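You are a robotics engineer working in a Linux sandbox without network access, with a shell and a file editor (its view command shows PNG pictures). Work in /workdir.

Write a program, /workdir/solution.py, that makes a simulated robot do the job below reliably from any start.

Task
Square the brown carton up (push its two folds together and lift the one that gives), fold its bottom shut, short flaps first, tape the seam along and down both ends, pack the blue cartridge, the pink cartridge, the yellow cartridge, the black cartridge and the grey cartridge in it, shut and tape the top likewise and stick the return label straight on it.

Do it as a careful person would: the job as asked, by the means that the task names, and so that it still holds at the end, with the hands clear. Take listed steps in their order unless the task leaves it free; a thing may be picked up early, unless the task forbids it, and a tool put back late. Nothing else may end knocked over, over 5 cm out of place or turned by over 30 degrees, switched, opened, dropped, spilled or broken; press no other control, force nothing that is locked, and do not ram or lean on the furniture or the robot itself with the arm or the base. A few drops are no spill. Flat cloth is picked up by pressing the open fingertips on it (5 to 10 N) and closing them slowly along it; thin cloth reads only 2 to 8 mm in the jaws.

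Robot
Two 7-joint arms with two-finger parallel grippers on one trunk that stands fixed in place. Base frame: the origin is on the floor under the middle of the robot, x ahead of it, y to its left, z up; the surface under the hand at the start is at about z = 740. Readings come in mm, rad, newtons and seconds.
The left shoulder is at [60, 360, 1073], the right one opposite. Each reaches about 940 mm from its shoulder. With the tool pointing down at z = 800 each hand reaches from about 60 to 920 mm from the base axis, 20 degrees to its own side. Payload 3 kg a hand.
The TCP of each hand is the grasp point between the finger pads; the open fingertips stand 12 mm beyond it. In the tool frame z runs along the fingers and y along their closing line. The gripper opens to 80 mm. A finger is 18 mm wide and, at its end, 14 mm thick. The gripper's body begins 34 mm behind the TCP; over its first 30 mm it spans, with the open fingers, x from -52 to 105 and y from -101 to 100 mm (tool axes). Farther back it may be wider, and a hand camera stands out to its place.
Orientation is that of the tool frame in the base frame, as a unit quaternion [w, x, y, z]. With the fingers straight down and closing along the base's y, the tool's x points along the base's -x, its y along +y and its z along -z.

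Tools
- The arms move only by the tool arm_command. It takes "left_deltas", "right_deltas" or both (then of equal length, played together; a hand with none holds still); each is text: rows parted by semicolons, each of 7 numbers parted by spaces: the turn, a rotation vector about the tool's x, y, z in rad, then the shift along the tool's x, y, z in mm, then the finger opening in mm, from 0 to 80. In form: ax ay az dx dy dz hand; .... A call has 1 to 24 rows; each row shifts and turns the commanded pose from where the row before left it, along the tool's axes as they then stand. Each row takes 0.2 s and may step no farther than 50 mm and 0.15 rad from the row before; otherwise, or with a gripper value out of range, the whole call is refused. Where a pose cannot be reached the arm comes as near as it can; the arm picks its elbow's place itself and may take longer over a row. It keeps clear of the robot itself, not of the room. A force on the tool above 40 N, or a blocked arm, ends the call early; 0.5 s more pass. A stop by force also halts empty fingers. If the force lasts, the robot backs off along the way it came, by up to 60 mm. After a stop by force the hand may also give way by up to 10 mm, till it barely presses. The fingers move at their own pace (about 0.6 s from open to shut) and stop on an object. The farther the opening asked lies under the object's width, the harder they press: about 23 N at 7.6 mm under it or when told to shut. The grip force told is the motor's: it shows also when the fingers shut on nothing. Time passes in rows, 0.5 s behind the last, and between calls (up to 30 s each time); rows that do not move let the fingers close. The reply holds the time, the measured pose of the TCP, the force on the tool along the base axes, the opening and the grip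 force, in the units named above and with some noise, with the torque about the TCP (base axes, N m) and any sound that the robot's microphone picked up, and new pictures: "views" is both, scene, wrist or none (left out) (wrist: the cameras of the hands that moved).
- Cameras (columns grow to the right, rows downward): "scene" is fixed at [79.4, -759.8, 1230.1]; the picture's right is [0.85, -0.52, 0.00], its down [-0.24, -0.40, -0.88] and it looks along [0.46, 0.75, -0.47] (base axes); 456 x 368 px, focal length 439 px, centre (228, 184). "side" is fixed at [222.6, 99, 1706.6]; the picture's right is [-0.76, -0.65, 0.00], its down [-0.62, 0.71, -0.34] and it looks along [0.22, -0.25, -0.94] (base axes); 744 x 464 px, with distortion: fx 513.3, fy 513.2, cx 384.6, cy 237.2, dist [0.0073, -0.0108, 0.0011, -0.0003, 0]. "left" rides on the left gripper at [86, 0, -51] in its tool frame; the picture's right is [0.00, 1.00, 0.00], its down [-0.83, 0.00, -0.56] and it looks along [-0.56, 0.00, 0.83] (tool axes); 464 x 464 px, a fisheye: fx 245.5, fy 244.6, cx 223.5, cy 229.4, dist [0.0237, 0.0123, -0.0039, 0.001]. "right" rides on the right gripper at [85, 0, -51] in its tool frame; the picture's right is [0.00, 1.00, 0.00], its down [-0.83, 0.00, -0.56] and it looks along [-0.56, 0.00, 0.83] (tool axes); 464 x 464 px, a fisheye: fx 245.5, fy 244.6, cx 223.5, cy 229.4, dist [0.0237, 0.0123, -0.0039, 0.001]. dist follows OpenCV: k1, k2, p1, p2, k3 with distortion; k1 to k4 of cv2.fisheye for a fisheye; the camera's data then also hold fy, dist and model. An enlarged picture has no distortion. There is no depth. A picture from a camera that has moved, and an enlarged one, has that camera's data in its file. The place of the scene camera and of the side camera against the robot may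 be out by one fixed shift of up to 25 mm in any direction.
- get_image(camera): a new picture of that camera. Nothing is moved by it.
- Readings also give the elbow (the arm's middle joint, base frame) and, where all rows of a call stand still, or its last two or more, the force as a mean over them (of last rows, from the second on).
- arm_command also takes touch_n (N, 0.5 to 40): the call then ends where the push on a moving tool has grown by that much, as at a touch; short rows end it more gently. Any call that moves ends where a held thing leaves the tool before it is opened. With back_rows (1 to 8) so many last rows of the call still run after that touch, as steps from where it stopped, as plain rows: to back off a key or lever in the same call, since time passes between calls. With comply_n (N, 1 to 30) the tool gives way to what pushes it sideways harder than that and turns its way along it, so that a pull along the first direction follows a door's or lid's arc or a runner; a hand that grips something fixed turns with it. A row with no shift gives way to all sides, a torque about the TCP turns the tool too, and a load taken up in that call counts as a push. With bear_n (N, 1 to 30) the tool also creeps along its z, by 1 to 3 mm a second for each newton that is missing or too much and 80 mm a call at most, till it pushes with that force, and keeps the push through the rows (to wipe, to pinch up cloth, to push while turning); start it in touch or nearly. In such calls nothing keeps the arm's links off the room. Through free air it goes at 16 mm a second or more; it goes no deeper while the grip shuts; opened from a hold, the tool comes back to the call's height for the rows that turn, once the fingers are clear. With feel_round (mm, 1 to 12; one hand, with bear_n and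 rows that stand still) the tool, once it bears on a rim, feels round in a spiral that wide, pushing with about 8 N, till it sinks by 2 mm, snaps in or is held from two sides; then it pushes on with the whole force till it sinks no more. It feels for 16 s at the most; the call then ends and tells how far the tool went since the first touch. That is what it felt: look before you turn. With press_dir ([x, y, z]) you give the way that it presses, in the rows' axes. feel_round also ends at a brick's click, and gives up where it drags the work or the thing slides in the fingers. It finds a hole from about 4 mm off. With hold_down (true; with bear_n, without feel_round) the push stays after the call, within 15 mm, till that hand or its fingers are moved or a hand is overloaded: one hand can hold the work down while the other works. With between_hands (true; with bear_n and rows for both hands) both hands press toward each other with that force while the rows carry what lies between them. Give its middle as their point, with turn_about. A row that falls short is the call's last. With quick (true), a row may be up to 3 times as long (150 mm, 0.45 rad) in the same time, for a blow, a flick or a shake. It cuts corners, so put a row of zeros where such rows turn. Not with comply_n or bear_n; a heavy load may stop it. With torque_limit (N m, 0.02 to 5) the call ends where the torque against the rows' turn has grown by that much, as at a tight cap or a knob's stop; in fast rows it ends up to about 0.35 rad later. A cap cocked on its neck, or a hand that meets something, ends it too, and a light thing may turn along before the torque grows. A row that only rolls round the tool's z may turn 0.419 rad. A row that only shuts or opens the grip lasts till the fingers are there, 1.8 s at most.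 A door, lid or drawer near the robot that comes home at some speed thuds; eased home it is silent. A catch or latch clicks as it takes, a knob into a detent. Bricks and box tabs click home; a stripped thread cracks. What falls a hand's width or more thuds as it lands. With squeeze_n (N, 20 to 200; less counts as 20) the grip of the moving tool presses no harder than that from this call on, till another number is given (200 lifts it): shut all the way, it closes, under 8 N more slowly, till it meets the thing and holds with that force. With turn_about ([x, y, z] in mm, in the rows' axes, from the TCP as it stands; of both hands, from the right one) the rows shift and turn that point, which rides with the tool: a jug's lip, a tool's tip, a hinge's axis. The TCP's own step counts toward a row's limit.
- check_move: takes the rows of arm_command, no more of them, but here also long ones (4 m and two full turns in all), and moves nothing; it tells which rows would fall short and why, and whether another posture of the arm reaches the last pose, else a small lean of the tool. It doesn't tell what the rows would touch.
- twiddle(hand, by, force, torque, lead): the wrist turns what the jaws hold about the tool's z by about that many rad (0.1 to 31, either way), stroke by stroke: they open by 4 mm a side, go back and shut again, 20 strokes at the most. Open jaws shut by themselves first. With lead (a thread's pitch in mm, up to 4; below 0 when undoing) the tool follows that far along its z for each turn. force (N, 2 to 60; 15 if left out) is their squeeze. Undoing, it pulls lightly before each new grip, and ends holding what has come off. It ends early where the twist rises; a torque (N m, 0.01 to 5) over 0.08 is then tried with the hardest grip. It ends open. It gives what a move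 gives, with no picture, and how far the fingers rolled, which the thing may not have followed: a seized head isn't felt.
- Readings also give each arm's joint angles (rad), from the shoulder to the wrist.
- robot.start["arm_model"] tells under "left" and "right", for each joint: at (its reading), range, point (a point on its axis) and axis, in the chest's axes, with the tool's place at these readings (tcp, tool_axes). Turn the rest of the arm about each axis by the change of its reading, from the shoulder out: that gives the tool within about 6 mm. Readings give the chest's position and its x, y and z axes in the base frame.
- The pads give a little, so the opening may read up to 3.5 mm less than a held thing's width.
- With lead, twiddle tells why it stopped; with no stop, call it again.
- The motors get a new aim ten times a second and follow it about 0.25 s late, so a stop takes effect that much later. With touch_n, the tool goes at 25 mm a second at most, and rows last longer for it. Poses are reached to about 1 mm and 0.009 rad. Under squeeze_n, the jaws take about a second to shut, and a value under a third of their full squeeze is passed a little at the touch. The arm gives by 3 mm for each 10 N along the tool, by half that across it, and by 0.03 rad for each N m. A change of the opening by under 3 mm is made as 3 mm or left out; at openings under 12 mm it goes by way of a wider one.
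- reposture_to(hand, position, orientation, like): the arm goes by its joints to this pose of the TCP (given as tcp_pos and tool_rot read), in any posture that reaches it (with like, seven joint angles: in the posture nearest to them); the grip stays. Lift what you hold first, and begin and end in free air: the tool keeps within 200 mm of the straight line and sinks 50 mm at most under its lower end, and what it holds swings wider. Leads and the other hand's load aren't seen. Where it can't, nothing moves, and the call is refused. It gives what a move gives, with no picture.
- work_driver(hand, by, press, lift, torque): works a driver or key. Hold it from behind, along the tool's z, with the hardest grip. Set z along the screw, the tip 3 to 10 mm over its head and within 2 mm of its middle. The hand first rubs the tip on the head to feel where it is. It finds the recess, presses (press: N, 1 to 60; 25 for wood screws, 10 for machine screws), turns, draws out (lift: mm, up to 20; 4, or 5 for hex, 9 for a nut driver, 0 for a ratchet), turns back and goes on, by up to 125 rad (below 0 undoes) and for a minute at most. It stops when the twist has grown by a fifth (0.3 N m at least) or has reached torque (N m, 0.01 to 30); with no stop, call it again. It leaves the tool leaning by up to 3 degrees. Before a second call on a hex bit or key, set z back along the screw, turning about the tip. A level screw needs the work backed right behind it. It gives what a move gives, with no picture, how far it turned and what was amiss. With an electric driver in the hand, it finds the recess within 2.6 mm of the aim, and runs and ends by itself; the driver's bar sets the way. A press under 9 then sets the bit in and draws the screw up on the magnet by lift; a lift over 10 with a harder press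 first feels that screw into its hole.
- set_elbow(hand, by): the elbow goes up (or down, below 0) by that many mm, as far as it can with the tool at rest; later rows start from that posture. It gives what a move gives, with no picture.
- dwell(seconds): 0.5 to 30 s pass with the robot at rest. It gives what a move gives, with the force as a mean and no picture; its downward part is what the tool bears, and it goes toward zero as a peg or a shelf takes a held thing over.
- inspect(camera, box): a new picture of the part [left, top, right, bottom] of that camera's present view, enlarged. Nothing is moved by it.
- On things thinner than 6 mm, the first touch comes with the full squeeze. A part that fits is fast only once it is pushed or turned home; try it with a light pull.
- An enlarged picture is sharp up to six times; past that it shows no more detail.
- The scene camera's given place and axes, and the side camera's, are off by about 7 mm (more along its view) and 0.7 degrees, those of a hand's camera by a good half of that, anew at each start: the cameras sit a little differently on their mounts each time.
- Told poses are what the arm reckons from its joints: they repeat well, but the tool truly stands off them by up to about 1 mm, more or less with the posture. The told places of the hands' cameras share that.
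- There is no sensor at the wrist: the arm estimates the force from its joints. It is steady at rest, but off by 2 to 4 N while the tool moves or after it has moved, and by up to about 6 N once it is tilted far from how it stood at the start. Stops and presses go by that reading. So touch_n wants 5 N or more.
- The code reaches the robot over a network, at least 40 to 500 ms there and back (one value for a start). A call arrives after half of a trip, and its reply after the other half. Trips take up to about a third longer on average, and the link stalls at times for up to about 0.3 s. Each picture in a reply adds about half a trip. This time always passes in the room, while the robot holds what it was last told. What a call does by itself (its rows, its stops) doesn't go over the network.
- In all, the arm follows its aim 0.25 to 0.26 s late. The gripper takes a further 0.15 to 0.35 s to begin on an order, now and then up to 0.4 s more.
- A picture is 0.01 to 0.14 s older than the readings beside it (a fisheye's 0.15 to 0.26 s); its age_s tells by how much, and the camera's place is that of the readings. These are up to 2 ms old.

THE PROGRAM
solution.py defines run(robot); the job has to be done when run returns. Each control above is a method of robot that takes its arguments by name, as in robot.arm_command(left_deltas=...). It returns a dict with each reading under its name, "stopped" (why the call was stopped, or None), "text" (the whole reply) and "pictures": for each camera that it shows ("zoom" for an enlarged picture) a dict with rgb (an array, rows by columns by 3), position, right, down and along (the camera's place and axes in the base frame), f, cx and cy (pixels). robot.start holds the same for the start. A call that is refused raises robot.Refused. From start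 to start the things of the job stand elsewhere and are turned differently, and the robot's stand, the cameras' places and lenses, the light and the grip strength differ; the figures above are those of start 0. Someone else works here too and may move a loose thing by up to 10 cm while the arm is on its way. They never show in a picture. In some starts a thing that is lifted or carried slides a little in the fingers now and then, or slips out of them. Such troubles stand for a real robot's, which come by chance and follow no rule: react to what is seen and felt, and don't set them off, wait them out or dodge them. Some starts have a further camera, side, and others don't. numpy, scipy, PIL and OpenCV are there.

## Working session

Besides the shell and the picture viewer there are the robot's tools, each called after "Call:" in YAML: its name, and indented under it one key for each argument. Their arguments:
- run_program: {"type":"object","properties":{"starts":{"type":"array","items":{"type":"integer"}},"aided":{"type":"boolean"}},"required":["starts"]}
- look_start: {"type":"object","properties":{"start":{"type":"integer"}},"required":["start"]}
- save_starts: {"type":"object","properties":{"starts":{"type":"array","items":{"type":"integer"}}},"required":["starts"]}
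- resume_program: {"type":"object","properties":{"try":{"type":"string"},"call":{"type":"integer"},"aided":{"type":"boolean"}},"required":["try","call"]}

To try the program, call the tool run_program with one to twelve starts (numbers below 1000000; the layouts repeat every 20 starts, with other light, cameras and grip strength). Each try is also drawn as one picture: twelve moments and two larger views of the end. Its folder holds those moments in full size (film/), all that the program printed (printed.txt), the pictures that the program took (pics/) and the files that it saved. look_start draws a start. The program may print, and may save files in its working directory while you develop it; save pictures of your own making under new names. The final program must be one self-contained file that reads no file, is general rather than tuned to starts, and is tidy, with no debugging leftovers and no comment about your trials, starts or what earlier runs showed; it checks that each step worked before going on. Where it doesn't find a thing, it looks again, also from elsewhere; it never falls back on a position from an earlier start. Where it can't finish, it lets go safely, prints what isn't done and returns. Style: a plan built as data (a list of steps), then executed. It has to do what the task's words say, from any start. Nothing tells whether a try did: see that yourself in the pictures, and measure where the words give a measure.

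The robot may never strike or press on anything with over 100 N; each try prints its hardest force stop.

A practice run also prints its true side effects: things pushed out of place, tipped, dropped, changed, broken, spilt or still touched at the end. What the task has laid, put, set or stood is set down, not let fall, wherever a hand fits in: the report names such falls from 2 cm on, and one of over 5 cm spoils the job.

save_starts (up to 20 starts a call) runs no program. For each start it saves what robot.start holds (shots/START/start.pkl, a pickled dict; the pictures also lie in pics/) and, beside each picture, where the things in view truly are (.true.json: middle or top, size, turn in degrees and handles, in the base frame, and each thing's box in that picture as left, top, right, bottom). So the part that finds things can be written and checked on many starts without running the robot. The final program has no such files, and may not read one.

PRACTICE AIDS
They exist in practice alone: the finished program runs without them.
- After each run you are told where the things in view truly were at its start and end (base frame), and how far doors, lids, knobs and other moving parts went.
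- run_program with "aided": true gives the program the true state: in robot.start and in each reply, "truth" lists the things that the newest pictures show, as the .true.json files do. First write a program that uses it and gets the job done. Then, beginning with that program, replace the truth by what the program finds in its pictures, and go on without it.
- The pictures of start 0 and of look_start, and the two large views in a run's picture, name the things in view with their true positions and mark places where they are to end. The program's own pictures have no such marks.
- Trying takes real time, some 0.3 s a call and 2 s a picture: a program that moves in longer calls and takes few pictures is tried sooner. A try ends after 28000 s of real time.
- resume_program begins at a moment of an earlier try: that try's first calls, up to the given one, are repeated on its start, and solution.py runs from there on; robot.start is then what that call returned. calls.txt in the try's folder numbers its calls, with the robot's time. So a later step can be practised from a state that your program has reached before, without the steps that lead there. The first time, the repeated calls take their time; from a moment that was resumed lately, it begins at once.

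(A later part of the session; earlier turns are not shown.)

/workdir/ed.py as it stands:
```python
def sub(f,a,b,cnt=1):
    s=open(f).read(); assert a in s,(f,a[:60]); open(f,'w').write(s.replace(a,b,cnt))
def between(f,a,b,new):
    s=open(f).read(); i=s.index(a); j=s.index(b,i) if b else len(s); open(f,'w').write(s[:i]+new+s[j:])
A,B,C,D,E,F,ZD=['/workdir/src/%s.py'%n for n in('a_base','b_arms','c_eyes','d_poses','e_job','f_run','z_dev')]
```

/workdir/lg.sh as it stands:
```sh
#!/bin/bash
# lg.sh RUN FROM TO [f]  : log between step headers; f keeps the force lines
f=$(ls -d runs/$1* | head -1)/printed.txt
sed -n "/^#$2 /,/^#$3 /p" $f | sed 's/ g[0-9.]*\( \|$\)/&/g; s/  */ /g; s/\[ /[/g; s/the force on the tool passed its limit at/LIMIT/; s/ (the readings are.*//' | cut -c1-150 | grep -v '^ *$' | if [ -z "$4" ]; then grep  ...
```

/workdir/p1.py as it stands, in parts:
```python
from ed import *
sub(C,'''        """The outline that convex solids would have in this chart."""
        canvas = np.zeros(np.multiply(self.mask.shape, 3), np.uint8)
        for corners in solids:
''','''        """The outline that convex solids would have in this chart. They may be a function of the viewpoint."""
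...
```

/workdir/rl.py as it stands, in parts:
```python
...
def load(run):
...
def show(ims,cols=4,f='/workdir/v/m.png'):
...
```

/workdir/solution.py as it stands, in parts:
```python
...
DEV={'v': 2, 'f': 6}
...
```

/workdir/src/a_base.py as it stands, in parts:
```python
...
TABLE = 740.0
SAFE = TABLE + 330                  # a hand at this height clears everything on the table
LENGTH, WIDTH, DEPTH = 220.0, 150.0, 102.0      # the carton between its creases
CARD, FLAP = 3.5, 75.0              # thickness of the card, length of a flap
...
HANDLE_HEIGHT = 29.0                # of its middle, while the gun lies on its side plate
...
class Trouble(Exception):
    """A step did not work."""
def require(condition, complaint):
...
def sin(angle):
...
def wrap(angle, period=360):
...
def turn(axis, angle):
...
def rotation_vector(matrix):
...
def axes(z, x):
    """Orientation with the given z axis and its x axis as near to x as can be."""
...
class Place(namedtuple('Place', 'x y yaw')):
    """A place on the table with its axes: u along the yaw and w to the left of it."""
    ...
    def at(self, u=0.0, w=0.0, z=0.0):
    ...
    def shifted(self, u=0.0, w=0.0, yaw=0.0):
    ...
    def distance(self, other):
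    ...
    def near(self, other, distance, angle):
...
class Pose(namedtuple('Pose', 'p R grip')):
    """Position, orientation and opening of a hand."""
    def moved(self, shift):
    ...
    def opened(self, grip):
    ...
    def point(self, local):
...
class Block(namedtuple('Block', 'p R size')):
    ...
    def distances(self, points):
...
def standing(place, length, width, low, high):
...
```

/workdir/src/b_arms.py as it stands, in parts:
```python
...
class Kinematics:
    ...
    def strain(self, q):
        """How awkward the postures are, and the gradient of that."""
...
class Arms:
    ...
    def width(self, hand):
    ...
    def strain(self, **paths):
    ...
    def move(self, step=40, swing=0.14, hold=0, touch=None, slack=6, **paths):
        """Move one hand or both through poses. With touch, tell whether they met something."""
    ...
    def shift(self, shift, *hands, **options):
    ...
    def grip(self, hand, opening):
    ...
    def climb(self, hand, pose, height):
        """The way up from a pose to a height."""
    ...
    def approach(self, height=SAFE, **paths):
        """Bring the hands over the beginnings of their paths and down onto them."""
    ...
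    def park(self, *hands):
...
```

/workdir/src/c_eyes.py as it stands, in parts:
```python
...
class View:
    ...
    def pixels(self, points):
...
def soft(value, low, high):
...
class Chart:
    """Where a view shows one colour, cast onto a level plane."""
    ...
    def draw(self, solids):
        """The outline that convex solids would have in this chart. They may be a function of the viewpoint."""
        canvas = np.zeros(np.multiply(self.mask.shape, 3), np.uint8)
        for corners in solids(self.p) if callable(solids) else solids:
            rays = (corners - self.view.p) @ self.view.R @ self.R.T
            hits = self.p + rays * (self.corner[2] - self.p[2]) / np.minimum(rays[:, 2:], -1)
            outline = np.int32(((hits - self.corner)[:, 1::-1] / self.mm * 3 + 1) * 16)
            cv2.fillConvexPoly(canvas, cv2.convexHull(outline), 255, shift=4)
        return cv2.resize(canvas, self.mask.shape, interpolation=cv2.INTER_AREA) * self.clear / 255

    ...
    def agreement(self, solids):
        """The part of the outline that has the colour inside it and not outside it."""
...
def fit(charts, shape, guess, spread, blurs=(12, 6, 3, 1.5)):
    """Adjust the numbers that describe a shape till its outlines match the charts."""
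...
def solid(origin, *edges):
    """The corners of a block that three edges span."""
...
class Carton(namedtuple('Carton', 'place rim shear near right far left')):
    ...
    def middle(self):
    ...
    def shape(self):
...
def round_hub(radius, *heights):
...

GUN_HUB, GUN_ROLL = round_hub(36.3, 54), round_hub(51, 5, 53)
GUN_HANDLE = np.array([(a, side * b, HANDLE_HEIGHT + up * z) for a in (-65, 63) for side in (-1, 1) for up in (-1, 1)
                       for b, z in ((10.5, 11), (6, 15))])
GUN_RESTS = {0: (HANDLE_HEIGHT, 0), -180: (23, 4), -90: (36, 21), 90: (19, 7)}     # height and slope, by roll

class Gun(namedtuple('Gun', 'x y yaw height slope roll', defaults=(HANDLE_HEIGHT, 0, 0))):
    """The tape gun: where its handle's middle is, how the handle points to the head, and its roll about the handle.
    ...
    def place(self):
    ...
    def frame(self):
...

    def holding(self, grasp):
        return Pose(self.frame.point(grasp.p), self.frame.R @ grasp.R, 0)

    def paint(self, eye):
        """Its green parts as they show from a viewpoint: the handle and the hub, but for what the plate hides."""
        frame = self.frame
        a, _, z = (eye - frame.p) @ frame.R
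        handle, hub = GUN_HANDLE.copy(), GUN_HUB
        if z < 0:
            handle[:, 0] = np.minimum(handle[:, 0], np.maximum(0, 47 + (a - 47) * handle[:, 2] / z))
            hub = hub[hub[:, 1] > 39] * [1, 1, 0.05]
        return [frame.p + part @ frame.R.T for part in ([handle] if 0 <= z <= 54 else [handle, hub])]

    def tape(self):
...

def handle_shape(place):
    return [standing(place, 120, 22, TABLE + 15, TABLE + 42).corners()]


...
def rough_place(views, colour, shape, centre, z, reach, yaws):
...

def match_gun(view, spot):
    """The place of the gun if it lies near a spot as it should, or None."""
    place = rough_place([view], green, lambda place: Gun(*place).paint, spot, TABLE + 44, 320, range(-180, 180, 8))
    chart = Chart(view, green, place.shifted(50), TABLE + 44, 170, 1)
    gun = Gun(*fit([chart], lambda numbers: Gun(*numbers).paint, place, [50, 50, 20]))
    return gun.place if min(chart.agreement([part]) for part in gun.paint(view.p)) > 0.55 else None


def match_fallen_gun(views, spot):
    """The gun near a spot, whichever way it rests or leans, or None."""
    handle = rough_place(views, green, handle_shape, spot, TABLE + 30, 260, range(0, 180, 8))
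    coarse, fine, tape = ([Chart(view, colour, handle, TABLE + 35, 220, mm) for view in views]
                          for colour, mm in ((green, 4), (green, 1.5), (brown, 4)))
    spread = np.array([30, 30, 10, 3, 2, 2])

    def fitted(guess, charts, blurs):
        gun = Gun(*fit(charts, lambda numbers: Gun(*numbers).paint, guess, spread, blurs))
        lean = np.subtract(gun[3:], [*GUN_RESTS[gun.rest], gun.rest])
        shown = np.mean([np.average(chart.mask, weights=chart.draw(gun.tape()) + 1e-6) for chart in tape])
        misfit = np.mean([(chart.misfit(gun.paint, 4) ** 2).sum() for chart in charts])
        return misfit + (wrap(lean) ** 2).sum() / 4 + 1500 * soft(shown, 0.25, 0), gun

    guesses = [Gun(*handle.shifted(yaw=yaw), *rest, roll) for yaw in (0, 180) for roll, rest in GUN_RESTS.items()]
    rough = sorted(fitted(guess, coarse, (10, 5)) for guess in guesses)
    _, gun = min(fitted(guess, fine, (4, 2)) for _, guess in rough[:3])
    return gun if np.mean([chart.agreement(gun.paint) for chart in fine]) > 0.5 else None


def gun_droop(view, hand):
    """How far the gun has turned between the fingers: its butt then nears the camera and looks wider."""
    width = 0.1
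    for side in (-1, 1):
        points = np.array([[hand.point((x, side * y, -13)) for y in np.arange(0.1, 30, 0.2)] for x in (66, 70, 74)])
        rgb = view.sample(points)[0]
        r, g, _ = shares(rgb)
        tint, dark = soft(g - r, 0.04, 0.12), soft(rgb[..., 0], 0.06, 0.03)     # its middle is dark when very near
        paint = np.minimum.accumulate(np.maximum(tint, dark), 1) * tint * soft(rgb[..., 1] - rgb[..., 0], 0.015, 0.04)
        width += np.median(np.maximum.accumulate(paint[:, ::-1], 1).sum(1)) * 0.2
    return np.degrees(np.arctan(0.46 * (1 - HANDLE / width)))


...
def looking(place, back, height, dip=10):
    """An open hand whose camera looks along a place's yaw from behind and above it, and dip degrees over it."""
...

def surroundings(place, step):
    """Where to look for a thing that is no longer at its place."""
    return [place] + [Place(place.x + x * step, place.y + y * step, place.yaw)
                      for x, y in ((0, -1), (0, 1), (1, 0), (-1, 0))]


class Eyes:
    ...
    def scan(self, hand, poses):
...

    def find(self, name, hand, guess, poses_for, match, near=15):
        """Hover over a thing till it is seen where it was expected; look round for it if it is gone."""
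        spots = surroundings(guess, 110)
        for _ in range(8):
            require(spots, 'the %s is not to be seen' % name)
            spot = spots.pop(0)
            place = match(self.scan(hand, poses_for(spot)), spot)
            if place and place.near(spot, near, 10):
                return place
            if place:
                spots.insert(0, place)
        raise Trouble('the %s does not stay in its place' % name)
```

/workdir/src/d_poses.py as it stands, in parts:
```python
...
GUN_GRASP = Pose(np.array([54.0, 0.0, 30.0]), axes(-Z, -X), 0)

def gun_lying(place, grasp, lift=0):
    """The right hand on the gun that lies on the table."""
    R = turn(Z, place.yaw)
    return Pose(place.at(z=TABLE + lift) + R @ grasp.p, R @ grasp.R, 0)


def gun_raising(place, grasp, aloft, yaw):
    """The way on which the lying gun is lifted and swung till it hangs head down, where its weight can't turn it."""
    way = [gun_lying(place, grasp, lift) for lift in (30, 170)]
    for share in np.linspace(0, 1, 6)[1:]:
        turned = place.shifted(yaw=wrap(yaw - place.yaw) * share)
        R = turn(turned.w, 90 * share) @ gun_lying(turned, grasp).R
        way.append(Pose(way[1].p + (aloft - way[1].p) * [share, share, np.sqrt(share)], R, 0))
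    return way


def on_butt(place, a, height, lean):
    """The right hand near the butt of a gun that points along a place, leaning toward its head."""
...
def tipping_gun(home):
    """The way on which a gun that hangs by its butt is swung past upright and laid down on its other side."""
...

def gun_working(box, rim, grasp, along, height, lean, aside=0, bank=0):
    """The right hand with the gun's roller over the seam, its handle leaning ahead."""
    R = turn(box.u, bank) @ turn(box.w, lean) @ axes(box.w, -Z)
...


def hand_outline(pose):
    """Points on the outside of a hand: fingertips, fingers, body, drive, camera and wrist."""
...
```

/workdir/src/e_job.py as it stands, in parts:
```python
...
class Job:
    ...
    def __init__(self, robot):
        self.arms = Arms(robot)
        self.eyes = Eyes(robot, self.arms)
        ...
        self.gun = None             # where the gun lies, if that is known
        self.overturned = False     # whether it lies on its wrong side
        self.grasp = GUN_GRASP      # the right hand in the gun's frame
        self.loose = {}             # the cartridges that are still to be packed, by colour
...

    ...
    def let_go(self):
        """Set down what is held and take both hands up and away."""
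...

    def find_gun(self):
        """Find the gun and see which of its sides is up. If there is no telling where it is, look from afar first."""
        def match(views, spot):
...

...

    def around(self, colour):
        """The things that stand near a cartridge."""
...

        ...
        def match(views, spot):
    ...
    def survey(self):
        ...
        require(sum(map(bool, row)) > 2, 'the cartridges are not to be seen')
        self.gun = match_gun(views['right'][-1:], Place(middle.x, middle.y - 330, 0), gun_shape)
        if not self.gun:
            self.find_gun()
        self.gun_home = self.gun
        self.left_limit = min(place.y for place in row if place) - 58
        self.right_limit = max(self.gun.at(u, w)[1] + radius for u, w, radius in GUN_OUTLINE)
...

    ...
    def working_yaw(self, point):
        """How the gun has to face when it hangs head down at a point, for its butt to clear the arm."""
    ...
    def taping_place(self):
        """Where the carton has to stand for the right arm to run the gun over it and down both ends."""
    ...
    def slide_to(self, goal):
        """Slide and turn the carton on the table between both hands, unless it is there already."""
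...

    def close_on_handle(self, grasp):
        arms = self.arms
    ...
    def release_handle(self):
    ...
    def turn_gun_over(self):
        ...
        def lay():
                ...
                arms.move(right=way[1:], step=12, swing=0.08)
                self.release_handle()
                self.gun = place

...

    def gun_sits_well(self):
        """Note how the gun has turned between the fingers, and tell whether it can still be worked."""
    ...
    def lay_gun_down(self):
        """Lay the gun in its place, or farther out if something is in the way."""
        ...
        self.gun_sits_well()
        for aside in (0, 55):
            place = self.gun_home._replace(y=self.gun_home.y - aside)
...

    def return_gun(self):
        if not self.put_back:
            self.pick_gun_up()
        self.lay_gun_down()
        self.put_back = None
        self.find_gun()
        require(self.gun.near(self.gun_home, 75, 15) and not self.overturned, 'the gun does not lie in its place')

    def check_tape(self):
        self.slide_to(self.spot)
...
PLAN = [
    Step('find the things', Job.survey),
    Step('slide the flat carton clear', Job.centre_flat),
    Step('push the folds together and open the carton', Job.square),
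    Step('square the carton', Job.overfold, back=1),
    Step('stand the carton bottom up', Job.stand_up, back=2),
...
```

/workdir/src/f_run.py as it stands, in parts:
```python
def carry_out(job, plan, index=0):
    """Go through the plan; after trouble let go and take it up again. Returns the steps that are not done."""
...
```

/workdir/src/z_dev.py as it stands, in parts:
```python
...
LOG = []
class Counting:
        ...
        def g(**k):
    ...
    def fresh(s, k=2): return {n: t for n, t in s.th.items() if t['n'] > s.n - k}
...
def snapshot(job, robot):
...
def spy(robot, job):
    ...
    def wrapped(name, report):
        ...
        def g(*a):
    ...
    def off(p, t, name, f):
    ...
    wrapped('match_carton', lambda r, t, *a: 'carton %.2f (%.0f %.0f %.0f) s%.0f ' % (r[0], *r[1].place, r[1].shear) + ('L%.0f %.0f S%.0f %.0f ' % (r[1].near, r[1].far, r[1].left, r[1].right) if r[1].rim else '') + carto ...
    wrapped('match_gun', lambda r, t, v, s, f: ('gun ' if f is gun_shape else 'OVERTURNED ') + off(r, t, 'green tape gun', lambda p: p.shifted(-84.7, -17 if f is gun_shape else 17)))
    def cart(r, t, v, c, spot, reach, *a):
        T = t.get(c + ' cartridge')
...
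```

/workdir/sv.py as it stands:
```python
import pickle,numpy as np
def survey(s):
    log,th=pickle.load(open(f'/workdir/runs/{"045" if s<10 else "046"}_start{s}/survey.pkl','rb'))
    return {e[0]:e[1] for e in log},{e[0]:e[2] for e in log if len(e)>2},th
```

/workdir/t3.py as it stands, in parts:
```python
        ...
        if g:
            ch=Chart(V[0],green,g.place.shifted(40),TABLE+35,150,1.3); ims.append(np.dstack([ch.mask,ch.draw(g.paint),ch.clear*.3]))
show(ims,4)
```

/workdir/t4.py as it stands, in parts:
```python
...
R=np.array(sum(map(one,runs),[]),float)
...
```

```bash
cd /workdir; cat > p3.py <<'E'
from ed import *
# ---- eyes
between(C,"    def find(self, name, hand",None,'''    def find(self, name, hand, guess, poses_for, match, near=15, where=lambda place: place):
        """Hover over a thing till it is seen where it was expected; look round for it if it is gone."""
        spots = surroundings(guess, 110)
        for _ in range(8):
            require(spots, 'the %s is not to be seen' % name)
            spot = spots.pop(0)
            thing = match(self.scan(hand, poses_for(spot)), spot)
            if thing and where(thing).near(spot, near, 10):
                return thing
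            if thing:
                spots.insert(0, where(thing))
        raise Trouble('the %s does not stay in its place' % name)

    def gun(self, carton):
        """The gun, wherever and however it lies on the right of the carton: from afar, then from three sides."""
        spot = Place(carton.x + 80, carton.y - 180, 0)
        views = self.scan('right', [looking(spot.shifted(w=w), 20, 480) for w in (-130, 130)])
        handle = rough_place(views, green, handle_shape, spot, TABLE + 30, 420, range(0, 180, 8))
        return self.find('tape gun', 'right', handle._replace(yaw=0), from_three_sides, match_fallen_gun, 100,
                         lambda gun: gun.place.shifted(60)._replace(yaw=0))
''')
sub(C,"def surroundings(",'''def from_three_sides(spot):
    """Looks from the left, the front and the right of a spot, with the hand higher than all that stands about."""
    return [looking(spot._replace(yaw=yaw), 130, 400, 15) for yaw in (-80, -10, 60)]


def surroundings(''')
sub(C,'''    def holding(self, grasp):''','''    def lies_well(self):
        return self.rest == 0 and abs(self.slope) < 4 and abs(wrap(self.roll)) < 8

    def holding(self, grasp):''')
# ---- poses
between(D,"def gun_lying","def gun_raising",'''def gun_lying(place, grasp, lift=0):
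    """The right hand on the gun that lies on the table."""
    return Gun(*place, HANDLE_HEIGHT + lift).holding(grasp)


''')
sub(D,"def gun_working(",'''def fetching(gun, goal):
    """The pinch on a fallen gun, opened to the width it holds, and the way that lays it on its plate at a goal."""
    if gun.rest == 0:
        pinch = gun._replace(roll=0).holding(GUN_GRASP).opened(22)
        return pinch, [gun_lying(goal, GUN_GRASP, lift) for lift in (100, 25)]
    if gun.rest == -180:
        pinch = on_butt(gun.place, -42, max(17, gun.height - 42 * sin(gun.slope)), -6 - gun.slope).opened(22)
        return pinch, tipping_gun(goal)
    height, slope = GUN_RESTS[gun.rest]         # on edge: held by its roll, and set down leaning so that it tips over
    grasp = Pose(np.array([114, 27 + 35 * sin(gun.rest), 28]), axes(-Y * gun.rest, -X), 0)
    way = [Gun(*goal, height + lift, slope, gun.rest / 2).holding(grasp) for lift in (100, 30)]
    return gun.holding(grasp).opened(54), way


def carrying(start, end, turns):
    """The way between two poses, on which the hand makes so many whole turns more than it has to."""
    swing = rotation_vector(end.R @ start.R.T)
    return [Pose(start.p + (end.p - start.p) * share,
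                 turn(Z, 360 * turns * share) @ Rotation.from_rotvec(swing * share).as_matrix() @ start.R, 0)
            for share in np.linspace(0, 1, 7)]


def gun_working(''')
# ---- job
sub(E,"        self.overturned = False     # whether it lies on its wrong side\n","")
between(E,"    def find_gun(self):","    def around(","")
sub(E,'''        self.gun = match_gun(views['right'][-1:], Place(middle.x, middle.y - 330, 0), gun_shape)
        if not self.gun:
            self.find_gun()
        self.gun_home = self.gun
''','''        self.gun = match_gun(views['right'][-1], Place(middle.x, middle.y - 330, 0)) or self.eyes.gun(middle).place
        self.gun_home = self.gun
''')
between(E,"    def close_on_handle(","    def gun_sits_well",'''    def close_on_gun(self, pinch):
        """Go down along the fingers to a pinch, whose opening is the width that they are to meet, and shut them."""
        arms, opening = self.arms, pinch.grip + 23
        require(not arms.move(right=pinch.opened(opening), step=5, touch=8), 'the fingers met something on their way')
        require(abs(arms.grip('right', 0) - pinch.grip) < 5, 'the gun is not between the fingers')

    def release_gun(self):
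        arms = self.arms
        arms.shift(Z * -50, 'right', step=3, touch=6)
        arms.grip('right', min(80, arms.width('right') + 23))
        arms.shift(-60 * arms.aim['right'].R[:, 2], 'right', step=10)

    def carton_clearance(self, poses):
        carton = standing(self.carton.place, LENGTH + 2 * CARD, WIDTH + 2 * CARD, TABLE, self.carton.rim + 60)
        return min(carton.distances(hand_outline(pose)).min() for pose in poses)

    def fetch_gun(self):
        """Seek the gun and bring it a step nearer to lying in its place. Returns where it lies, if that is known."""
        arms, home = self.arms, self.gun_home
        gun = self.eyes.gun(self.carton.place)
        if gun.lies_well() and gun.place.near(home, 45, 12):
            return gun.place
        options = {goal: fetching(gun, goal) for goal in (home, home.shifted(60), home.shifted(170, 0, 180))}
        goal = min(options, key=lambda goal: arms.strain(right=options[goal][1]) + goal.distance(home) / 200
                   + 10 * (self.carton_clearance(options[goal][1]) < 10))
        pinch, way = options[goal]
        aside = Place(self.spot.x, self.left_limit - 130, -90)
        if self.carton_clearance([pinch]) < 5 and not self.carton.place.near(aside, 22, 7):
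            self.slide_to(aside)
            return None
        high = SAFE + (180 if gun.rest == -180 else 40)
        up = arms.climb('right', pinch.opened(0), high)
        over = min((carrying(up[-1], arms.climb('right', way[0], high)[-1], turns) for turns in (0, -1, 1)),
                   key=lambda over: arms.strain(right=[pinch, *over]))

        def lay():
            if arms.grip('right', 0) > 10:
                arms.approach(high, right=way)
                arms.move(right=way[1:], step=12, swing=0.08)
                self.release_gun()

        arms.approach(right=[pinch.moved(-90 * pinch.R[:, 2]).opened(pinch.grip + 23), pinch, *over])
        self.close_on_gun(pinch)
        self.put_back = lay
        arms.move(right=up + over, step=14, swing=0.06, slack=300)
        lay()
        self.put_back = None
        return goal

    def find_gun(self):
        """See just how the gun lies in its place. If it lies elsewhere or has fallen, fetch it first."""
        for _ in range(7):
            self.arms.park('left')
            guess, self.gun = self.gun, None
            if guess and guess.near(self.gun_home, 50, 15):
                view, = self.eyes.scan('right', [gun_lying(guess, GUN_GRASP, 170).opened(80)])
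                self.gun = match_gun(view, guess)
                if self.gun and self.gun.near(guess, 15, 10) and self.gun.near(self.gun_home, 50, 15):
                    return
            else:
                self.gun = self.fetch_gun()
        raise Trouble('the gun does not lie in its place')

    def gun_way(self, place):
        aloft = self.taping_place().at(z=TABLE + 450) - Y * 260
        return gun_raising(place, self.grasp, aloft, self.working_yaw(aloft))

    def take_gun(self):
        arms = self.arms
        if not self.gun:
            self.find_gun()
        self.slide_to(self.taping_place())
        self.find_gun()
        require(self.carton.place.near(self.taping_place(), 22, 7), 'the carton had to make way for the gun')
        arms.move(right=gun_lying(self.gun, GUN_GRASP, 50).opened(45))
        self.close_on_gun(gun_lying(self.gun, GUN_GRASP).opened(22))
        self.put_back, self.grasp = self.lay_gun_down, GUN_GRASP
        way, self.gun = self.gun_way(self.gun), None
        arms.move(right=way[0], step=6)
        arms.move(right=way[1:], step=14, swing=0.06, slack=100)
        require(self.gun_sits_well(), 'the gun has slipped')

''')
sub(E,"for aside in (0, 55):","for aside in (0, 42):")
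sub(E,"        self.release_handle()\n        self.gun = place","        self.release_gun()\n        self.gun = place")
between(E,"    def return_gun(self):","    def check_tape",'''    def return_gun(self):
        if self.put_back:
            self.lay_gun_down()
        self.put_back = None
        self.find_gun()

''')
# ---- harness
between(ZD,"    wrapped('match_gun'","    def cart(",'''    wrapped('match_gun', lambda r, t, v, s: 'gun ' + off(r, t, 'green tape gun', lambda p: p.shifted(-84.7, -17)))
    def fallen(r, t, v, s):
        T = robot.fresh(6).get('green tape gun'); tr = T and '%s y%d t%d' % (np.int32(T['centre']), T['yaw'], T.get('tilt', 0))
        return 'FALLEN %s true %s' % (r and np.int32(np.round(r)), tr) + (' err %s %.0f' % (np.int32(np.round(r.frame.point([84.7, 17, 29]) - T['centre'])), wrap(r.yaw - T['yaw'])) if r and T else '')
    wrapped('match_fallen_gun', fallen)
''')
E
python3 p3.py; sed -n 60,125p mock.py | cut -c1-260
```

```text
            s.note('feeder'+h[0],boxdist(A,s.P('label feeder'),(60,59),815),6)
            A=np.r_[P,F] if 'pack' not in s.step else P
            s.note('cartr'+h[0],min([boxdist(A,s.P(c+' cartridge'),(44,12),784) for c in s.left]+[99]),6)
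    def arm_command(s,views=None,touch_n=None,**k):
        rows={h:[[float(v) for v in r.split()] for r in k[h+'_deltas'].split(';')] for h in HANDS if h+'_deltas' in k}
        for i in range(len(list(rows.values())[0])):
            s.t+=0.2
            for h in rows:
                r=rows[h][i]; c=s.cmd[h]; assert np.linalg.norm(r[:3])<0.15 and np.linalg.norm(r[3:6])<50
                s.cmd[h]=c=Pose(c.p+c.R@r[3:6],c.R@Rotation.from_rotvec(r[:3]).as_matrix(),0); s.g[h]=r[6]
                s.q[h]=K[h].solve(c,s.q[h][None],5)[0][0]; f=s.fk(h)
                if np.linalg.norm(f.p-c.p)>1: s.q[h]=K[h].solve(c,s.q[h][None],12)[0][0]; f=s.fk(h)
                s.note('short'+h[0],-np.linalg.norm(f.p-c.p),-2); m=np.r_[s.q[h]-K[h].low,K[h].high-s.q[h]]; s.note('limit'+h[0]+'%+d'%((m.argmin()%7+1)*(m.argmin()//7*2-1)),100*m.min(),6)
            if i%2==0: s.check(rows)
            if touch_n==6 and i==3: return dict(s.read(),stopped='as much as was asked')
        s.t+=0.7; return s.read()
    def reposture_to(s,hand,position,orientation,like):
        pose=Pose(np.array(position),Rotation.from_quat(np.roll(orientation,-1)).as_matrix(),0); q,c=K[hand].solve(pose,np.array([like]),4); qs=np.linspace(s.q[hand],q[0],12)
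        p=K[hand].forward(qs)[0]; d=p[-1]-p[0]; t=np.clip((p-p[0])@d/(d@d+1e-9),0,1); dev=np.linalg.norm(p-p[0]-t[:,None]*d,axis=1).max(); sink=min(p[0,2],p[-1,2])-p[:,2].min()
        g=[gap(x,s.q['right']) if hand=='left' else gap(s.q['left'],x) for x in qs]
        why='reach' if np.linalg.norm(p[-1]-pose.p)>2 else 'dev' if dev>200 else 'sink' if sink>50 else 'gap' if min(g[1:])<min(55,g[0]) else None
        if why: d=s.notes.setdefault(s.step,{}); k='no%s_%s'%(hand[0],why); d[k]=d.get(k,0)+1; raise s.Refused(why)
        for x in qs: s.q[hand]=x; s.check([hand])
        s.cmd[hand]=pose; s.t+=2.7; return s.read()
    def dwell(s,seconds): s.t+=seconds; return s.read()
def dry(n,first=0,last=99):
    r=Mock(n); G=globals(); job=r.job=Job(r)
    Eyes.view=lambda s,h:None
    def mc(views,guesses,spot,gun):
        c=guesses[0]; P=np.concatenate(c.shape()); d=P-r.gun.at(120,24)
        r.note('box-gun',min((np.hypot(np.maximum(np.hypot(d[:,0],d[:,1])-52,0),np.maximum(d[:,2]-794,0))).min(),boxdist(P,r.gun,(62,10),784)),10)
        r.note('box-tray',boxdist(P,Place(*np.mean([r.P(k+' cartridge') for k in COLOURS],0)),(57,150),784),5); r.note('box-edge',P[P[:,2]<748,0].min()-r.edge.x,0)
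        return 0.8,c
    G.update(match_carton=mc,match_gun=lambda v,s,f:r.gun,contents=lambda v,b,c:20.*(c not in r.left),tape_contrasts=lambda *a:{},gun_droop=lambda *a:float(os.environ.get('DROOP',1)),
      match_cartridge=lambda v,c,*a:standing(r.P(c+' cartridge').shifted(-2),84,24,743,783),match_label=lambda v,s,z=815:r.P('return label',90) if z==815 else s if 'press' in r.step else None,
      find_mounts=lambda *a:job.eyes.mounts,white_of=lambda v:1,table_edge=lambda *a:r.edge,cartridges=lambda *a:{c:r.P(c+' cartridge') for c in COLOURS},
      rough_place=lambda v,c,*a:r.P('brown carton').shifted(75) if c is brown else r.P('pink cartridge') if c is not navy else r.P('label feeder',90),View=lambda *a:None)
    Eyes.view=lambda s,h:type('V',(),{'picture':0})
    out=''; take=Job.take_cartridge
    def tk(j,c,p):
        if p.grip<41 or abs(p.R[2,2]+0.891)>0.01 or p.R[1,0]<0: r.note('pinch%d_%d'%(p.grip,np.degrees(np.arccos(-p.R[2,2]))*np.sign(p.R[1,0])),0,1)
        r.left.remove(c); return take(j,c,p)
    Job.take_cartridge=tk
    for i,st in enumerate(PLAN[:last+1]):
        r.step='%d:%s'%(i,st.action.__name__)
        try: st.action(job,*st.arguments)
        except Trouble as e: out='FAIL %s %s'%(r.step,e); break
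    print(n,'edge %d spot %d %d gap %d t%d'%(r.edge.x,*job.spot[:2],job.left_limit-job.right_limit,r.t),out,'\n    '+' | '.join(k.split(':')[0]+' '+' '.join('%s=%d'%x for x in v.items()) for k,v in ((k,{a:b for a,b in v.items() if not(a.endswith('_gap') and b<
if __name__=='__main__':
    a=[x for x in sys.argv[1:] if '=' not in x]; o=dict(x.split('=') for x in sys.argv[1:] if '=' in x)
    ns=[int(x) for x in a] or range(20)
    for n in ns: layout(n)
    import multiprocessing as mp
    with mp.Pool(2,maxtasksperchild=1) as p: p.starmap(dry,[(n,0,int(o.get('last',99))) for n in ns],1)
```

```bash
cd /workdir; sed -i 's/match_gun=lambda v,s,f:r.gun/match_gun=lambda v,s:r.gun/' mock.py; cat > xdrop.py <<'E'

def extra(job, robot):
    arms = job.arms; rnd = np.random.default_rng(int(abs(job.gun_home.x * 1000 + job.spot.y)) + DEV.get('seed', 0)); res = []
    for k in range(6):
        if not job.put_back: break
        try:
            way = job.gun_way(job.gun_home)
            if rnd.random() < 0.7: arms.move(right=arms.aim['right'].moved([*rnd.uniform(-25, 25, 2), rnd.uniform(-20, 60)]), slack=100)
            else: arms.move(right=way[-1:rnd.integers(1, 5):-1], step=14, swing=0.06, slack=100)
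            z = arms.aim['right'].p[2]
            try: arms.grip('right', 30)
            except Trouble: pass
            job.put_back = None; job.let_go()
        except Trouble as e:
            print('DROP trouble', e); job.put_back = None; job.let_go()
        print('#D%d drop from %d @%d' % (k, z, robot.n)); n = robot.n
        open('state_%d.bin' % (100 + k), 'wb').write(snapshot(job, robot))
        left = carry_out(job, [PLAN[7]]); res.append((robot.n - n, len(left)))
        pickle.dump((LOG, job.eyes.mounts, job.eyes.whites), open('log.pkl', 'wb'))
    DEV['fails'] = DEV.get('fails', []) + res
E
./build.py from=103_start55:7a last=7 v=2 f=3
```

```text
resume 103_start55 174
```

Call:
resume_program:
  try: "103_start55"
  call: 174
  aided: true

```text
start 55: the program ran to its end; ended at 489 s after 67 calls; force stops 0; side effects: return gun is still touched; picture: runs/104_start55/film.png
truly, at the start (base frame, mm): brown carton middle [461.0, -229.0, 742.0], turned -107.0 degrees; blue cartridge middle [343.0, -17.0, 764.0], turned -88.0 degrees; brown carton inside top [419.0, -216.0, 818.0], turned -107.0 degrees; pink cartridge middle [399.0, -17.0, 764.0], turned -93.0 degrees; yellow cartridge middle [455.0, -17.0, 764.0], turned -89.0 degrees; black cartridge middle [511.0, -17.0, 764.0], turned -87.0 degrees; grey cartridge middle [567.0, -17.0, 764.0], turned -92.0 degrees; return label middle [408.0, 129.0, 815.0], turned -82.0 degrees; label feeder middle [441.0, 134.0, 777.0], turned -82.0 degrees; cartridge tray middle [455.0, -17.0, 747.0], turned -90.0 degrees; carton leaflet middle [809.0, -299.0, 873.0], turned -105.0 degrees; brown carton front top flap middle [546.0, -255.0, 742.0], turned to 0.0 degrees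 (shut 90.0, open 0.0); brown carton left top flap middle [553.0, -220.0, 748.0], turned to 0.0 degrees (shut 90.0, open 0.0); brown carton back top flap middle [502.0, -398.0, 751.0], turned to 0.0 degrees (shut 90.0, open 0.0); brown carton left wall middle [472.0, -195.0, 748.0], turned to 2.0 degrees (shut 90.0, open 0.0); brown carton back wall middle [417.0, -372.0, 751.0], turned to 178.0 degrees (shut 90.0, open 0.0)
truly, at the end (base frame, mm): brown carton middle [390.0, -273.0, 866.0], turned -141.0 degrees; blue cartridge middle [343.0, -17.0, 764.0], turned -88.0 degrees; brown carton inside top [438.0, -333.0, 911.0], turned -141.0 degrees; pink cartridge middle [399.0, -17.0, 764.0], turned -93.0 degrees; yellow cartridge middle [455.0, -17.0, 764.0], turned -89.0 degrees; black cartridge middle [511.0, -17.0, 764.0], turned -87.0 degrees; grey cartridge middle [567.0, -17.0, 764.0], turned -92.0 degrees; return label middle [408.0, 129.0, 815.0], turned -82.0 degrees; green tape gun middle [598.0, -506.0, 789.0], turned -119.0 degrees; brown carton back wall middle [484.0, -395.0, 866.0], turned to 91.0 degrees (shut 90.0, open 0.0); brown carton back top flap middle [483.0, -394.0, 778.0], turned to 1.7 degrees (shut 90.0, open 0.0); brown carton back bottom flap middle [465.0, -371.0, 940.0], turned to 52.4 degrees (shut 90.0, open 0.0); brown carton left bottom flap middle [494.0, -288.0, 913.0], turned to 90.9 degrees (shut 90.0, open 0.0); brown carton left wall middle [524.0, -264.0, 866.0], turned to 89.0 degrees (shut 90.0, open 0.0); brown carton left top flap middle [524.0, -264.0, 782.0], turned to 0.0 degrees (shut 90.0, open 0.0); orange t-shirt middle [775.0, -766.0, 768.0], its own corners (two of the hem, then the upper outer ends)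 [[838.0, -784.0, 742.0], [810.0, -697.0, 742.0], [779.0, -670.0, 741.0], [819.0, -848.0, 741.0]], the middle of its top edge [675.0, -745.0, 742.0], 20% lying open
truly, parts that move: brown carton front top flap turns from 90 (shut) to 0 (open) degrees: 0 at the start, -1.4 to 0.9 on the way, -1.1 at the end; brown carton left top flap turns from 90 (shut) to 0 (open) degrees: 0 at the start, 0 to 0 on the way, 0 at the end; brown carton back top flap turns from 90 (shut) to 0 (open) degrees: 0 at the start, 0 to 2.2 on the way, 1.7 at the end; brown carton left wall turns from 90 (shut) to 0 (open) degrees: 2 at the start, 2 to 135 on the way, 89 at the end; brown carton back wall turns from 90 (shut) to 0 (open) degrees: 178 at the start, 45 to 178 on the way, 91 at the end; brown carton left bottom flap turns from 90 (shut) to 0 (open) degrees: 0 at the start, 0 to 152.4 on the way, 90.9 at the end; brown carton back bottom flap turns from 90 (shut) to 0 (open) degrees: 0 at the start, -2.1 to 90.3 on the way, 52.4 at the end; brown carton front bottom flap turns from 90 (shut) to 0 (open) degrees: 0 at the start, 0 to 90.3 on the way, 53 at the end
9.8 RP 
   240 r [ 591 -540  869] F[-1  0  2] g76.8  
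   241 r [ 591 -540  867] F[-2  1  0] g76.8  stopped in row 3 (right hand): the force on the tool changed by as much as was asked; the commanded pose now l
FAILED 241 [('take_gun', 1644), ('find_gun', 1634)]
the fingers met something on their way
                                                                                                                                                                                                                                                                                                                                                                                                                                                                                                                                                                                                                                                                                                                                                                                                                                                                                                                                                                                                                                                                                                                                                                                                                                                                                                                                                                                                                                                                                                                                                                                                                                                                                                                                                                                                                                                                                                                                                                                                                                                                                
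END t488 [(7, 'the fingers met something on their way'), (7, 'the fingers met something on their way'), (7, 'the fingers met something on their way'), (7, 'the fingers met something on their way')]
```

```bash
cd /workdir; ./lg.sh 104_start55 7 99 f | head -32; python3 - <<'E'
from rl import *
L=load('104_start55'); V=[e for e in L if e[0]=='match_fallen_gun'][0]; g=V[3]; ims=[]
for v in V[1]:
    im=np.uint8(v.picture['rgb']).copy()
    for s in g.paint(v.p)+g.tape(): cv2.polylines(im,[cv2.convexHull(np.int32(v.pixels(s)))],1,(255,0,0))
    ims.append(im/255)
show(ims,3)
E
ls runs/104_start55/film; ls runs/104_start55/pics | tail -3
```

```text
#7 take_gun @174 t0
 175 r [554 -640 1141] F[-3 -1 2] g14.0 RP 
 176 r [555 -640 1141] F[-3 0 2] g79.8 
 178 r [555 -380 1142] F[0 -1 1] g79.8 
 180 r [635 -382 1087] F[-3 -1 2] g79.8 RP 
 181 r [635 -382 1087] F[-3 -1 2] g79.8 
 183 r [598 -419 1087] F[-2 0 0] g79.8 
 185 r [620 -466 1088] F[-2 2 0] g79.8 
 186 FALLEN [639 -435 243 31 3 -84] true [598 -506 789] y-119 t90 err [5 -6 -31] 2
 187 r [580 -527 1071] F[-2 0 2] g79.8 RP 
 188 r [580 -528 873] F[-2 1 0] g76.8 
 189 r [584 -532 824] F[-3 2 2] g76.8 stopped in row 12 (right hand): the force on the tool changed by as much as was asked; the commanded pose now 
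FAILED 189 [('take_gun', 1644), ('find_gun', 1634)]
Could not take the tape gun for the bottom: the fingers met something on their way
 190 r [584 -532 1070] F[-2 0 0] g76.8 
 191 l [480 400 1090] F[-1 1 0] g70.0 RP 
 192 r [400 -650 1090] F[0 1 1] g76.8 RP 
#7 take_gun @192 t400
 193 r [556 -640 1141] F[-2 0 -1] g76.8 RP 
 194 r [556 -640 1141] F[-2 0 0] g79.8 
 196 r [555 -380 1141] F[-2 -1 2] g79.8 
 198 r [634 -382 1088] F[-2 0 1] g79.8 RP 
 199 r [634 -382 1088] F[-3 1 1] g79.8 
 201 r [598 -419 1088] F[0 2 0] g79.8 
 203 r [620 -465 1088] F[-2 1 0] g79.8 
 204 FALLEN [639 -436 244 32 1 -84] true [599 -506 789] y-119 t90 err [5 -7 -33] 3
 205 r [581 -533 1069] F[-2 0 0] g79.8 RP 
 206 r [580 -533 871] F[-2 0 -1] g76.8 
 207 r [584 -535 826] F[-3 0 1] g76.8 stopped in row 11 (right hand): the force on the tool changed by as much as was asked; the commanded pose now 
FAILED 207 [('take_gun', 1644), ('find_gun', 1634)]
Could not take the tape gun for the bottom: the fingers met something on their way
 208 r [584 -535 1070] F[-3 0 1] g76.8 
00_0s.png
01_23s.png
02_70s.png
03_94s.png
04_114s.png
05_149s.png
06_177s.png
07_226s.png
08_265s.png
09_341s.png
10_403s.png
11_489s.png
274_right.png
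277_right.json
277_right.png
```

View /workdir/v/m.png

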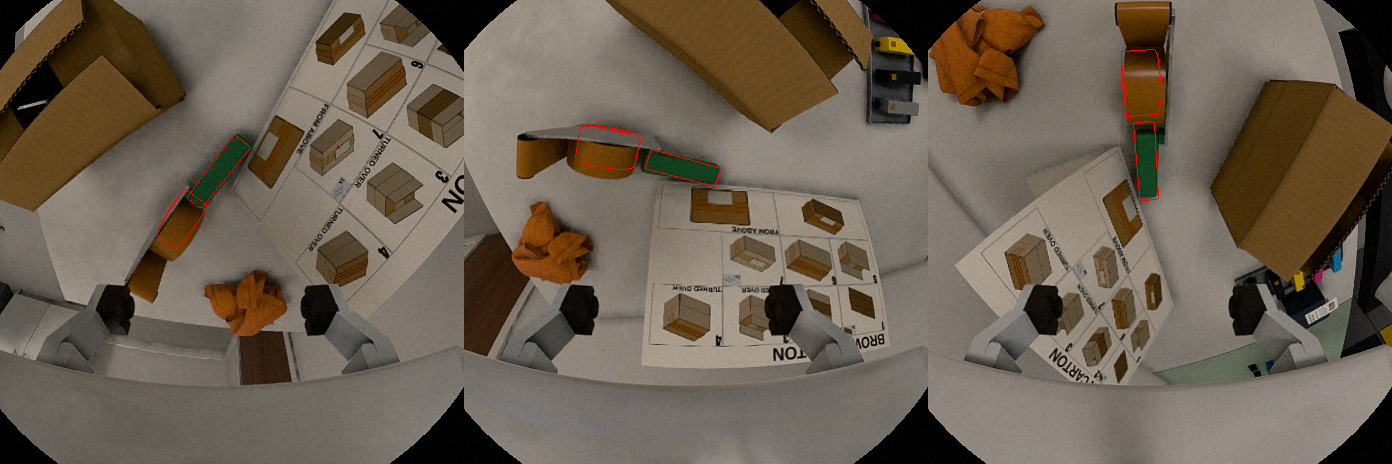

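```bash
cd /workdir; cat > t5.py <<'E'
from rl import *
L=load('104_start55'); V=[e for e in L if e[0]=='match_fallen_gun'][0]; g=V[3]; ims=[]
T=Gun(640,-431,241,35,21,-90); print(T.frame.point([84.7,17,29]))
for row in (0,1,2):
  for v in V[1]:
    ch=Chart(v,green,T.place.shifted(50),TABLE+35,130,0.8)
    ims.append(ch.rgb*0.9 if row==0 else np.dstack([ch.mask,ch.draw((g if row==1 else T).paint),ch.clear*.3]))
    if row==2: print((v.p-T.frame.p)@T.frame.R)
show(ims,3)
E
python3 t5.py
```

```text
[ 598.71 -505.49  789.48]
[  32.35 -386.14  -51.06]
[ 165.83 -334.9   -94.95]
[ 250.49 -302.62   23.76]
```

View /workdir/v/m.png

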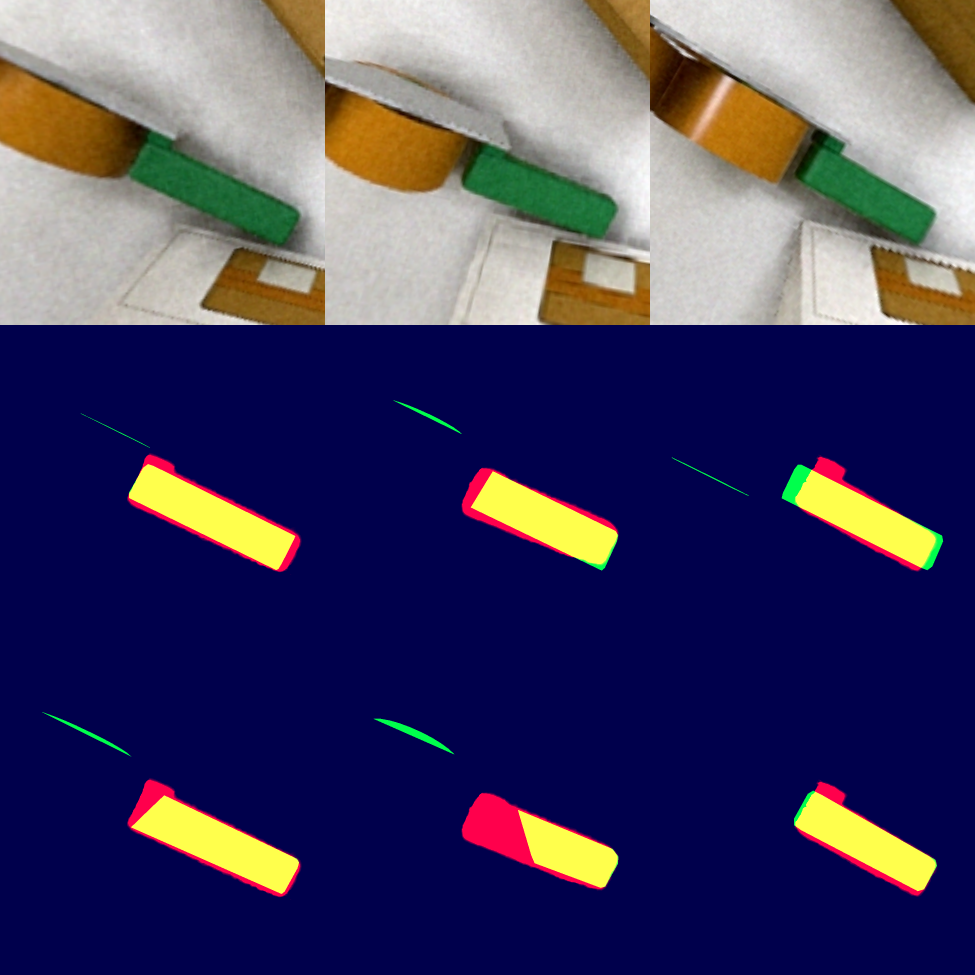

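```bash
cd /workdir; cat > p4.py <<'E'
from ed import *
sub(C,'''        """The outline that convex solids would have in this chart. They may be a function of the viewpoint."""''','''        """The outline that convex solids would have in this chart."""''')
sub(C,"for corners in solids(self.p) if callable(solids) else solids:","for corners in solids:")
between(C,"GUN_HUB, GUN_ROLL =","GUN_RESTS =",'''GUN_HUB, GUN_AXLE, GUN_ROLL = round_hub(36.3, 54), round_hub(36.3, 4), round_hub(51, 5, 53)
GUN_HANDLE = np.array([(a, side * b, HANDLE_HEIGHT + up * z) for a in (-65, 63) for side in (-1, 1) for up in (-1, 1)
                       for b, z in ((10.5, 12), (7, 16.5))])
GUN_BOSS = solid([43, -9, 3], 20 * X, 18 * Y, 12 * Z)
GUN_PLATE = np.array([(47, 39, 0), (151, 39, 0), (232, -35, 0), (226, -45, 0), (47, -14, 0)])
''')
between(C,"    def paint(self, eye):","def handle_shape",'''    def shape(self, *parts):
        frame = self.frame
        return [frame.p + part @ frame.R.T for part in parts or (GUN_HANDLE, GUN_HUB)]


class GunChart(Chart):
    """A chart that draws the green parts of a gun, but for what its side plate and its tape hide."""

    def draw(self, gun):
        frame = gun.frame
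        side = (self.p - frame.p) @ frame.R[:, 2]
        if side > 0:
            return super().draw(gun.shape(GUN_HANDLE, GUN_BOSS, *[GUN_HUB] * int(side > 54)))
        return super().draw(gun.shape(GUN_HANDLE, GUN_BOSS, GUN_AXLE)) * (1 - super().draw(gun.shape(GUN_PLATE)))


''')
between(C,"def match_gun(view","def gun_droop",'''def match_gun(view, spot):
    """The place of the gun if it lies near a spot as it should, or None."""
    place = rough_place([view], green, lambda place: Gun(*place).shape(), spot, TABLE + 44, 320, range(-180, 180, 8))
    chart = Chart(view, green, place.shifted(50), TABLE + 44, 170, 1)
    gun = Gun(*fit([chart], lambda numbers: Gun(*numbers).shape(), place, [50, 50, 20]))
    return gun.place if min(chart.agreement([part]) for part in gun.shape()) > 0.55 else None


def match_fallen_gun(views, spot):
    """The gun near a spot, whichever way it rests or leans, or None."""
    handle = rough_place(views, green, handle_shape, spot, TABLE + 30, 260, range(0, 180, 8))
    coarse, fine = ([GunChart(view, green, handle, TABLE + 35, 220, mm) for view in views] for mm in (4, 1.5))
    tape = [Chart(view, brown, handle, TABLE + 35, 220, 4) for view in views]

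    def fitted(guess, charts, blurs):
        gun = Gun(*fit(charts, Gun._make, guess, [30, 30, 10, 3, 2, 2], blurs))
        lean = np.subtract(gun[3:], [*GUN_RESTS[gun.rest], gun.rest])
        shown = np.mean([np.average(chart.mask, weights=chart.draw(gun.shape(GUN_ROLL)) + 1e-6) for chart in tape])
        misfit = np.mean([(chart.misfit(gun, 4) ** 2).sum() for chart in charts])
        return misfit + (wrap(lean) ** 2).sum() / 4 + 1500 * soft(shown, 0.25, 0), gun

    guesses = [Gun(*handle.shifted(yaw=yaw), *rest, roll) for yaw in (0, 180) for roll, rest in GUN_RESTS.items()]
    rough = sorted(fitted(guess, coarse, (10, 5)) for guess in guesses)
    _, gun = min(fitted(guess, fine, (4, 2)) for _, guess in rough[:3])
    return gun if np.mean([chart.agreement(gun) for chart in fine]) > 0.5 else None


''')
E
python3 p4.py; sed -i 's/ch=Chart(V\[0\],green,g.place.shifted(40)/ch=GunChart(V[0],green,g.place.shifted(40)/; s/ch.draw(g.paint)/ch.draw(g)/' t3.py; python3 t3.py; cat > t5.py <<'E'
from rl import *
import sys
L=load(sys.argv[1])
for name,V,a,r,t in L:
    if name=='match_fallen_gun':
        g=match_fallen_gun(V,a[0]); print(g and np.round(g,1), g and g.frame.point([84.7,17,29]),t.get('green tape gun',{}).get('centre'))
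E
python3 t5.py 104_start55; python3 t4.py 2>&1 | head -1
```

```text
103_start44 (305, 309, 313) [ 741.2 -417.7  266.9   22.1    4.2 -178.7] (array([ 739., -409.,  761.]), -93.0, 176) [ 2.67 -0.13  1.  ] 1.7s
103_start44 (305, 317, 321) [ 740.2 -418.4  267.2   24.1    4.1 -179.6] (array([ 739., -409.,  761.]), -93.0, 176) [ 2.11 -0.99  2.95] 1.8s
103_start44 (313, 309, 321) [ 740.6 -418.2  267.    23.8    4.3 -179.2] (array([ 739., -409.,  761.]), -93.0, 176) [ 2.21 -0.68  2.83] 1.8s
103_start55 (217, 219) [ 641.6 -430.3  239.4   33.7   23.   -90.5] (array([ 644., -424.,  772.]), -119.0, 90) [0.41 3.01 2.2 ] 1.5s
103_start55 (222, 226, 235) [ 643.6 -430.3  240.2   35.    22.4  -91.6] (array([ 644., -424.,  772.]), -119.0, 90) [3.07 2.37 2.62] 2.2s
103_start55 (219, 226, 239) [ 644.1 -431.   238.2   29.2   25.8  -90.8] (array([ 644., -424.,  772.]), -119.0, 90) [1.9  4.03 1.73] 2.3s
091_start31 (267, 271, 276) [ 390.  -771.5   69.1   22.5    3.6 -182. ] (array([ 387., -777.,  761.]), 69.0, 176) [-0.9  -2.64  1.43] 2.2s
091_start31 (267, 280, 284) [ 391.1 -771.8   69.5   22.3    4.  -181.1] (array([ 387., -777.,  761.]), 69.0, 176) [-0.39 -2.67  1.61] 2.0s
[ 641.3 -430.8  240.5   35.1   22.   -92.4] [ 598.89 -504.34  791.06] [598.0, -506.0, 789.0]
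[ 641.  -431.1  240.9   35.3   21.7  -93.3] [ 598.8  -504.83  790.84] [599.0, -506.0, 789.0]
[ 641.5 -432.6  241.2   31.4   20.3  -93.8] [ 599.32 -506.75  784.89] [598.0, -506.0, 789.0]
[ 640.9 -431.4  241.2   34.7   21.2  -93.8] [ 598.93 -505.38  789.46] [598.0, -506.0, 789.0]
/workdir/t4.py:18: RuntimeWarning: Mean of empty slice
```

```bash
cd /workdir; python3 t4.py 2>/dev/null | head -1; ./build.py from=103_start55:7a last=7 v=2 f=1
```

```text
0 17 0 [-1.22 -0.54 -0.1  -1.3  -0.92  0.04] [0.43 0.64 0.26 0.42 0.64 0.26]
resume 103_start55 174
```

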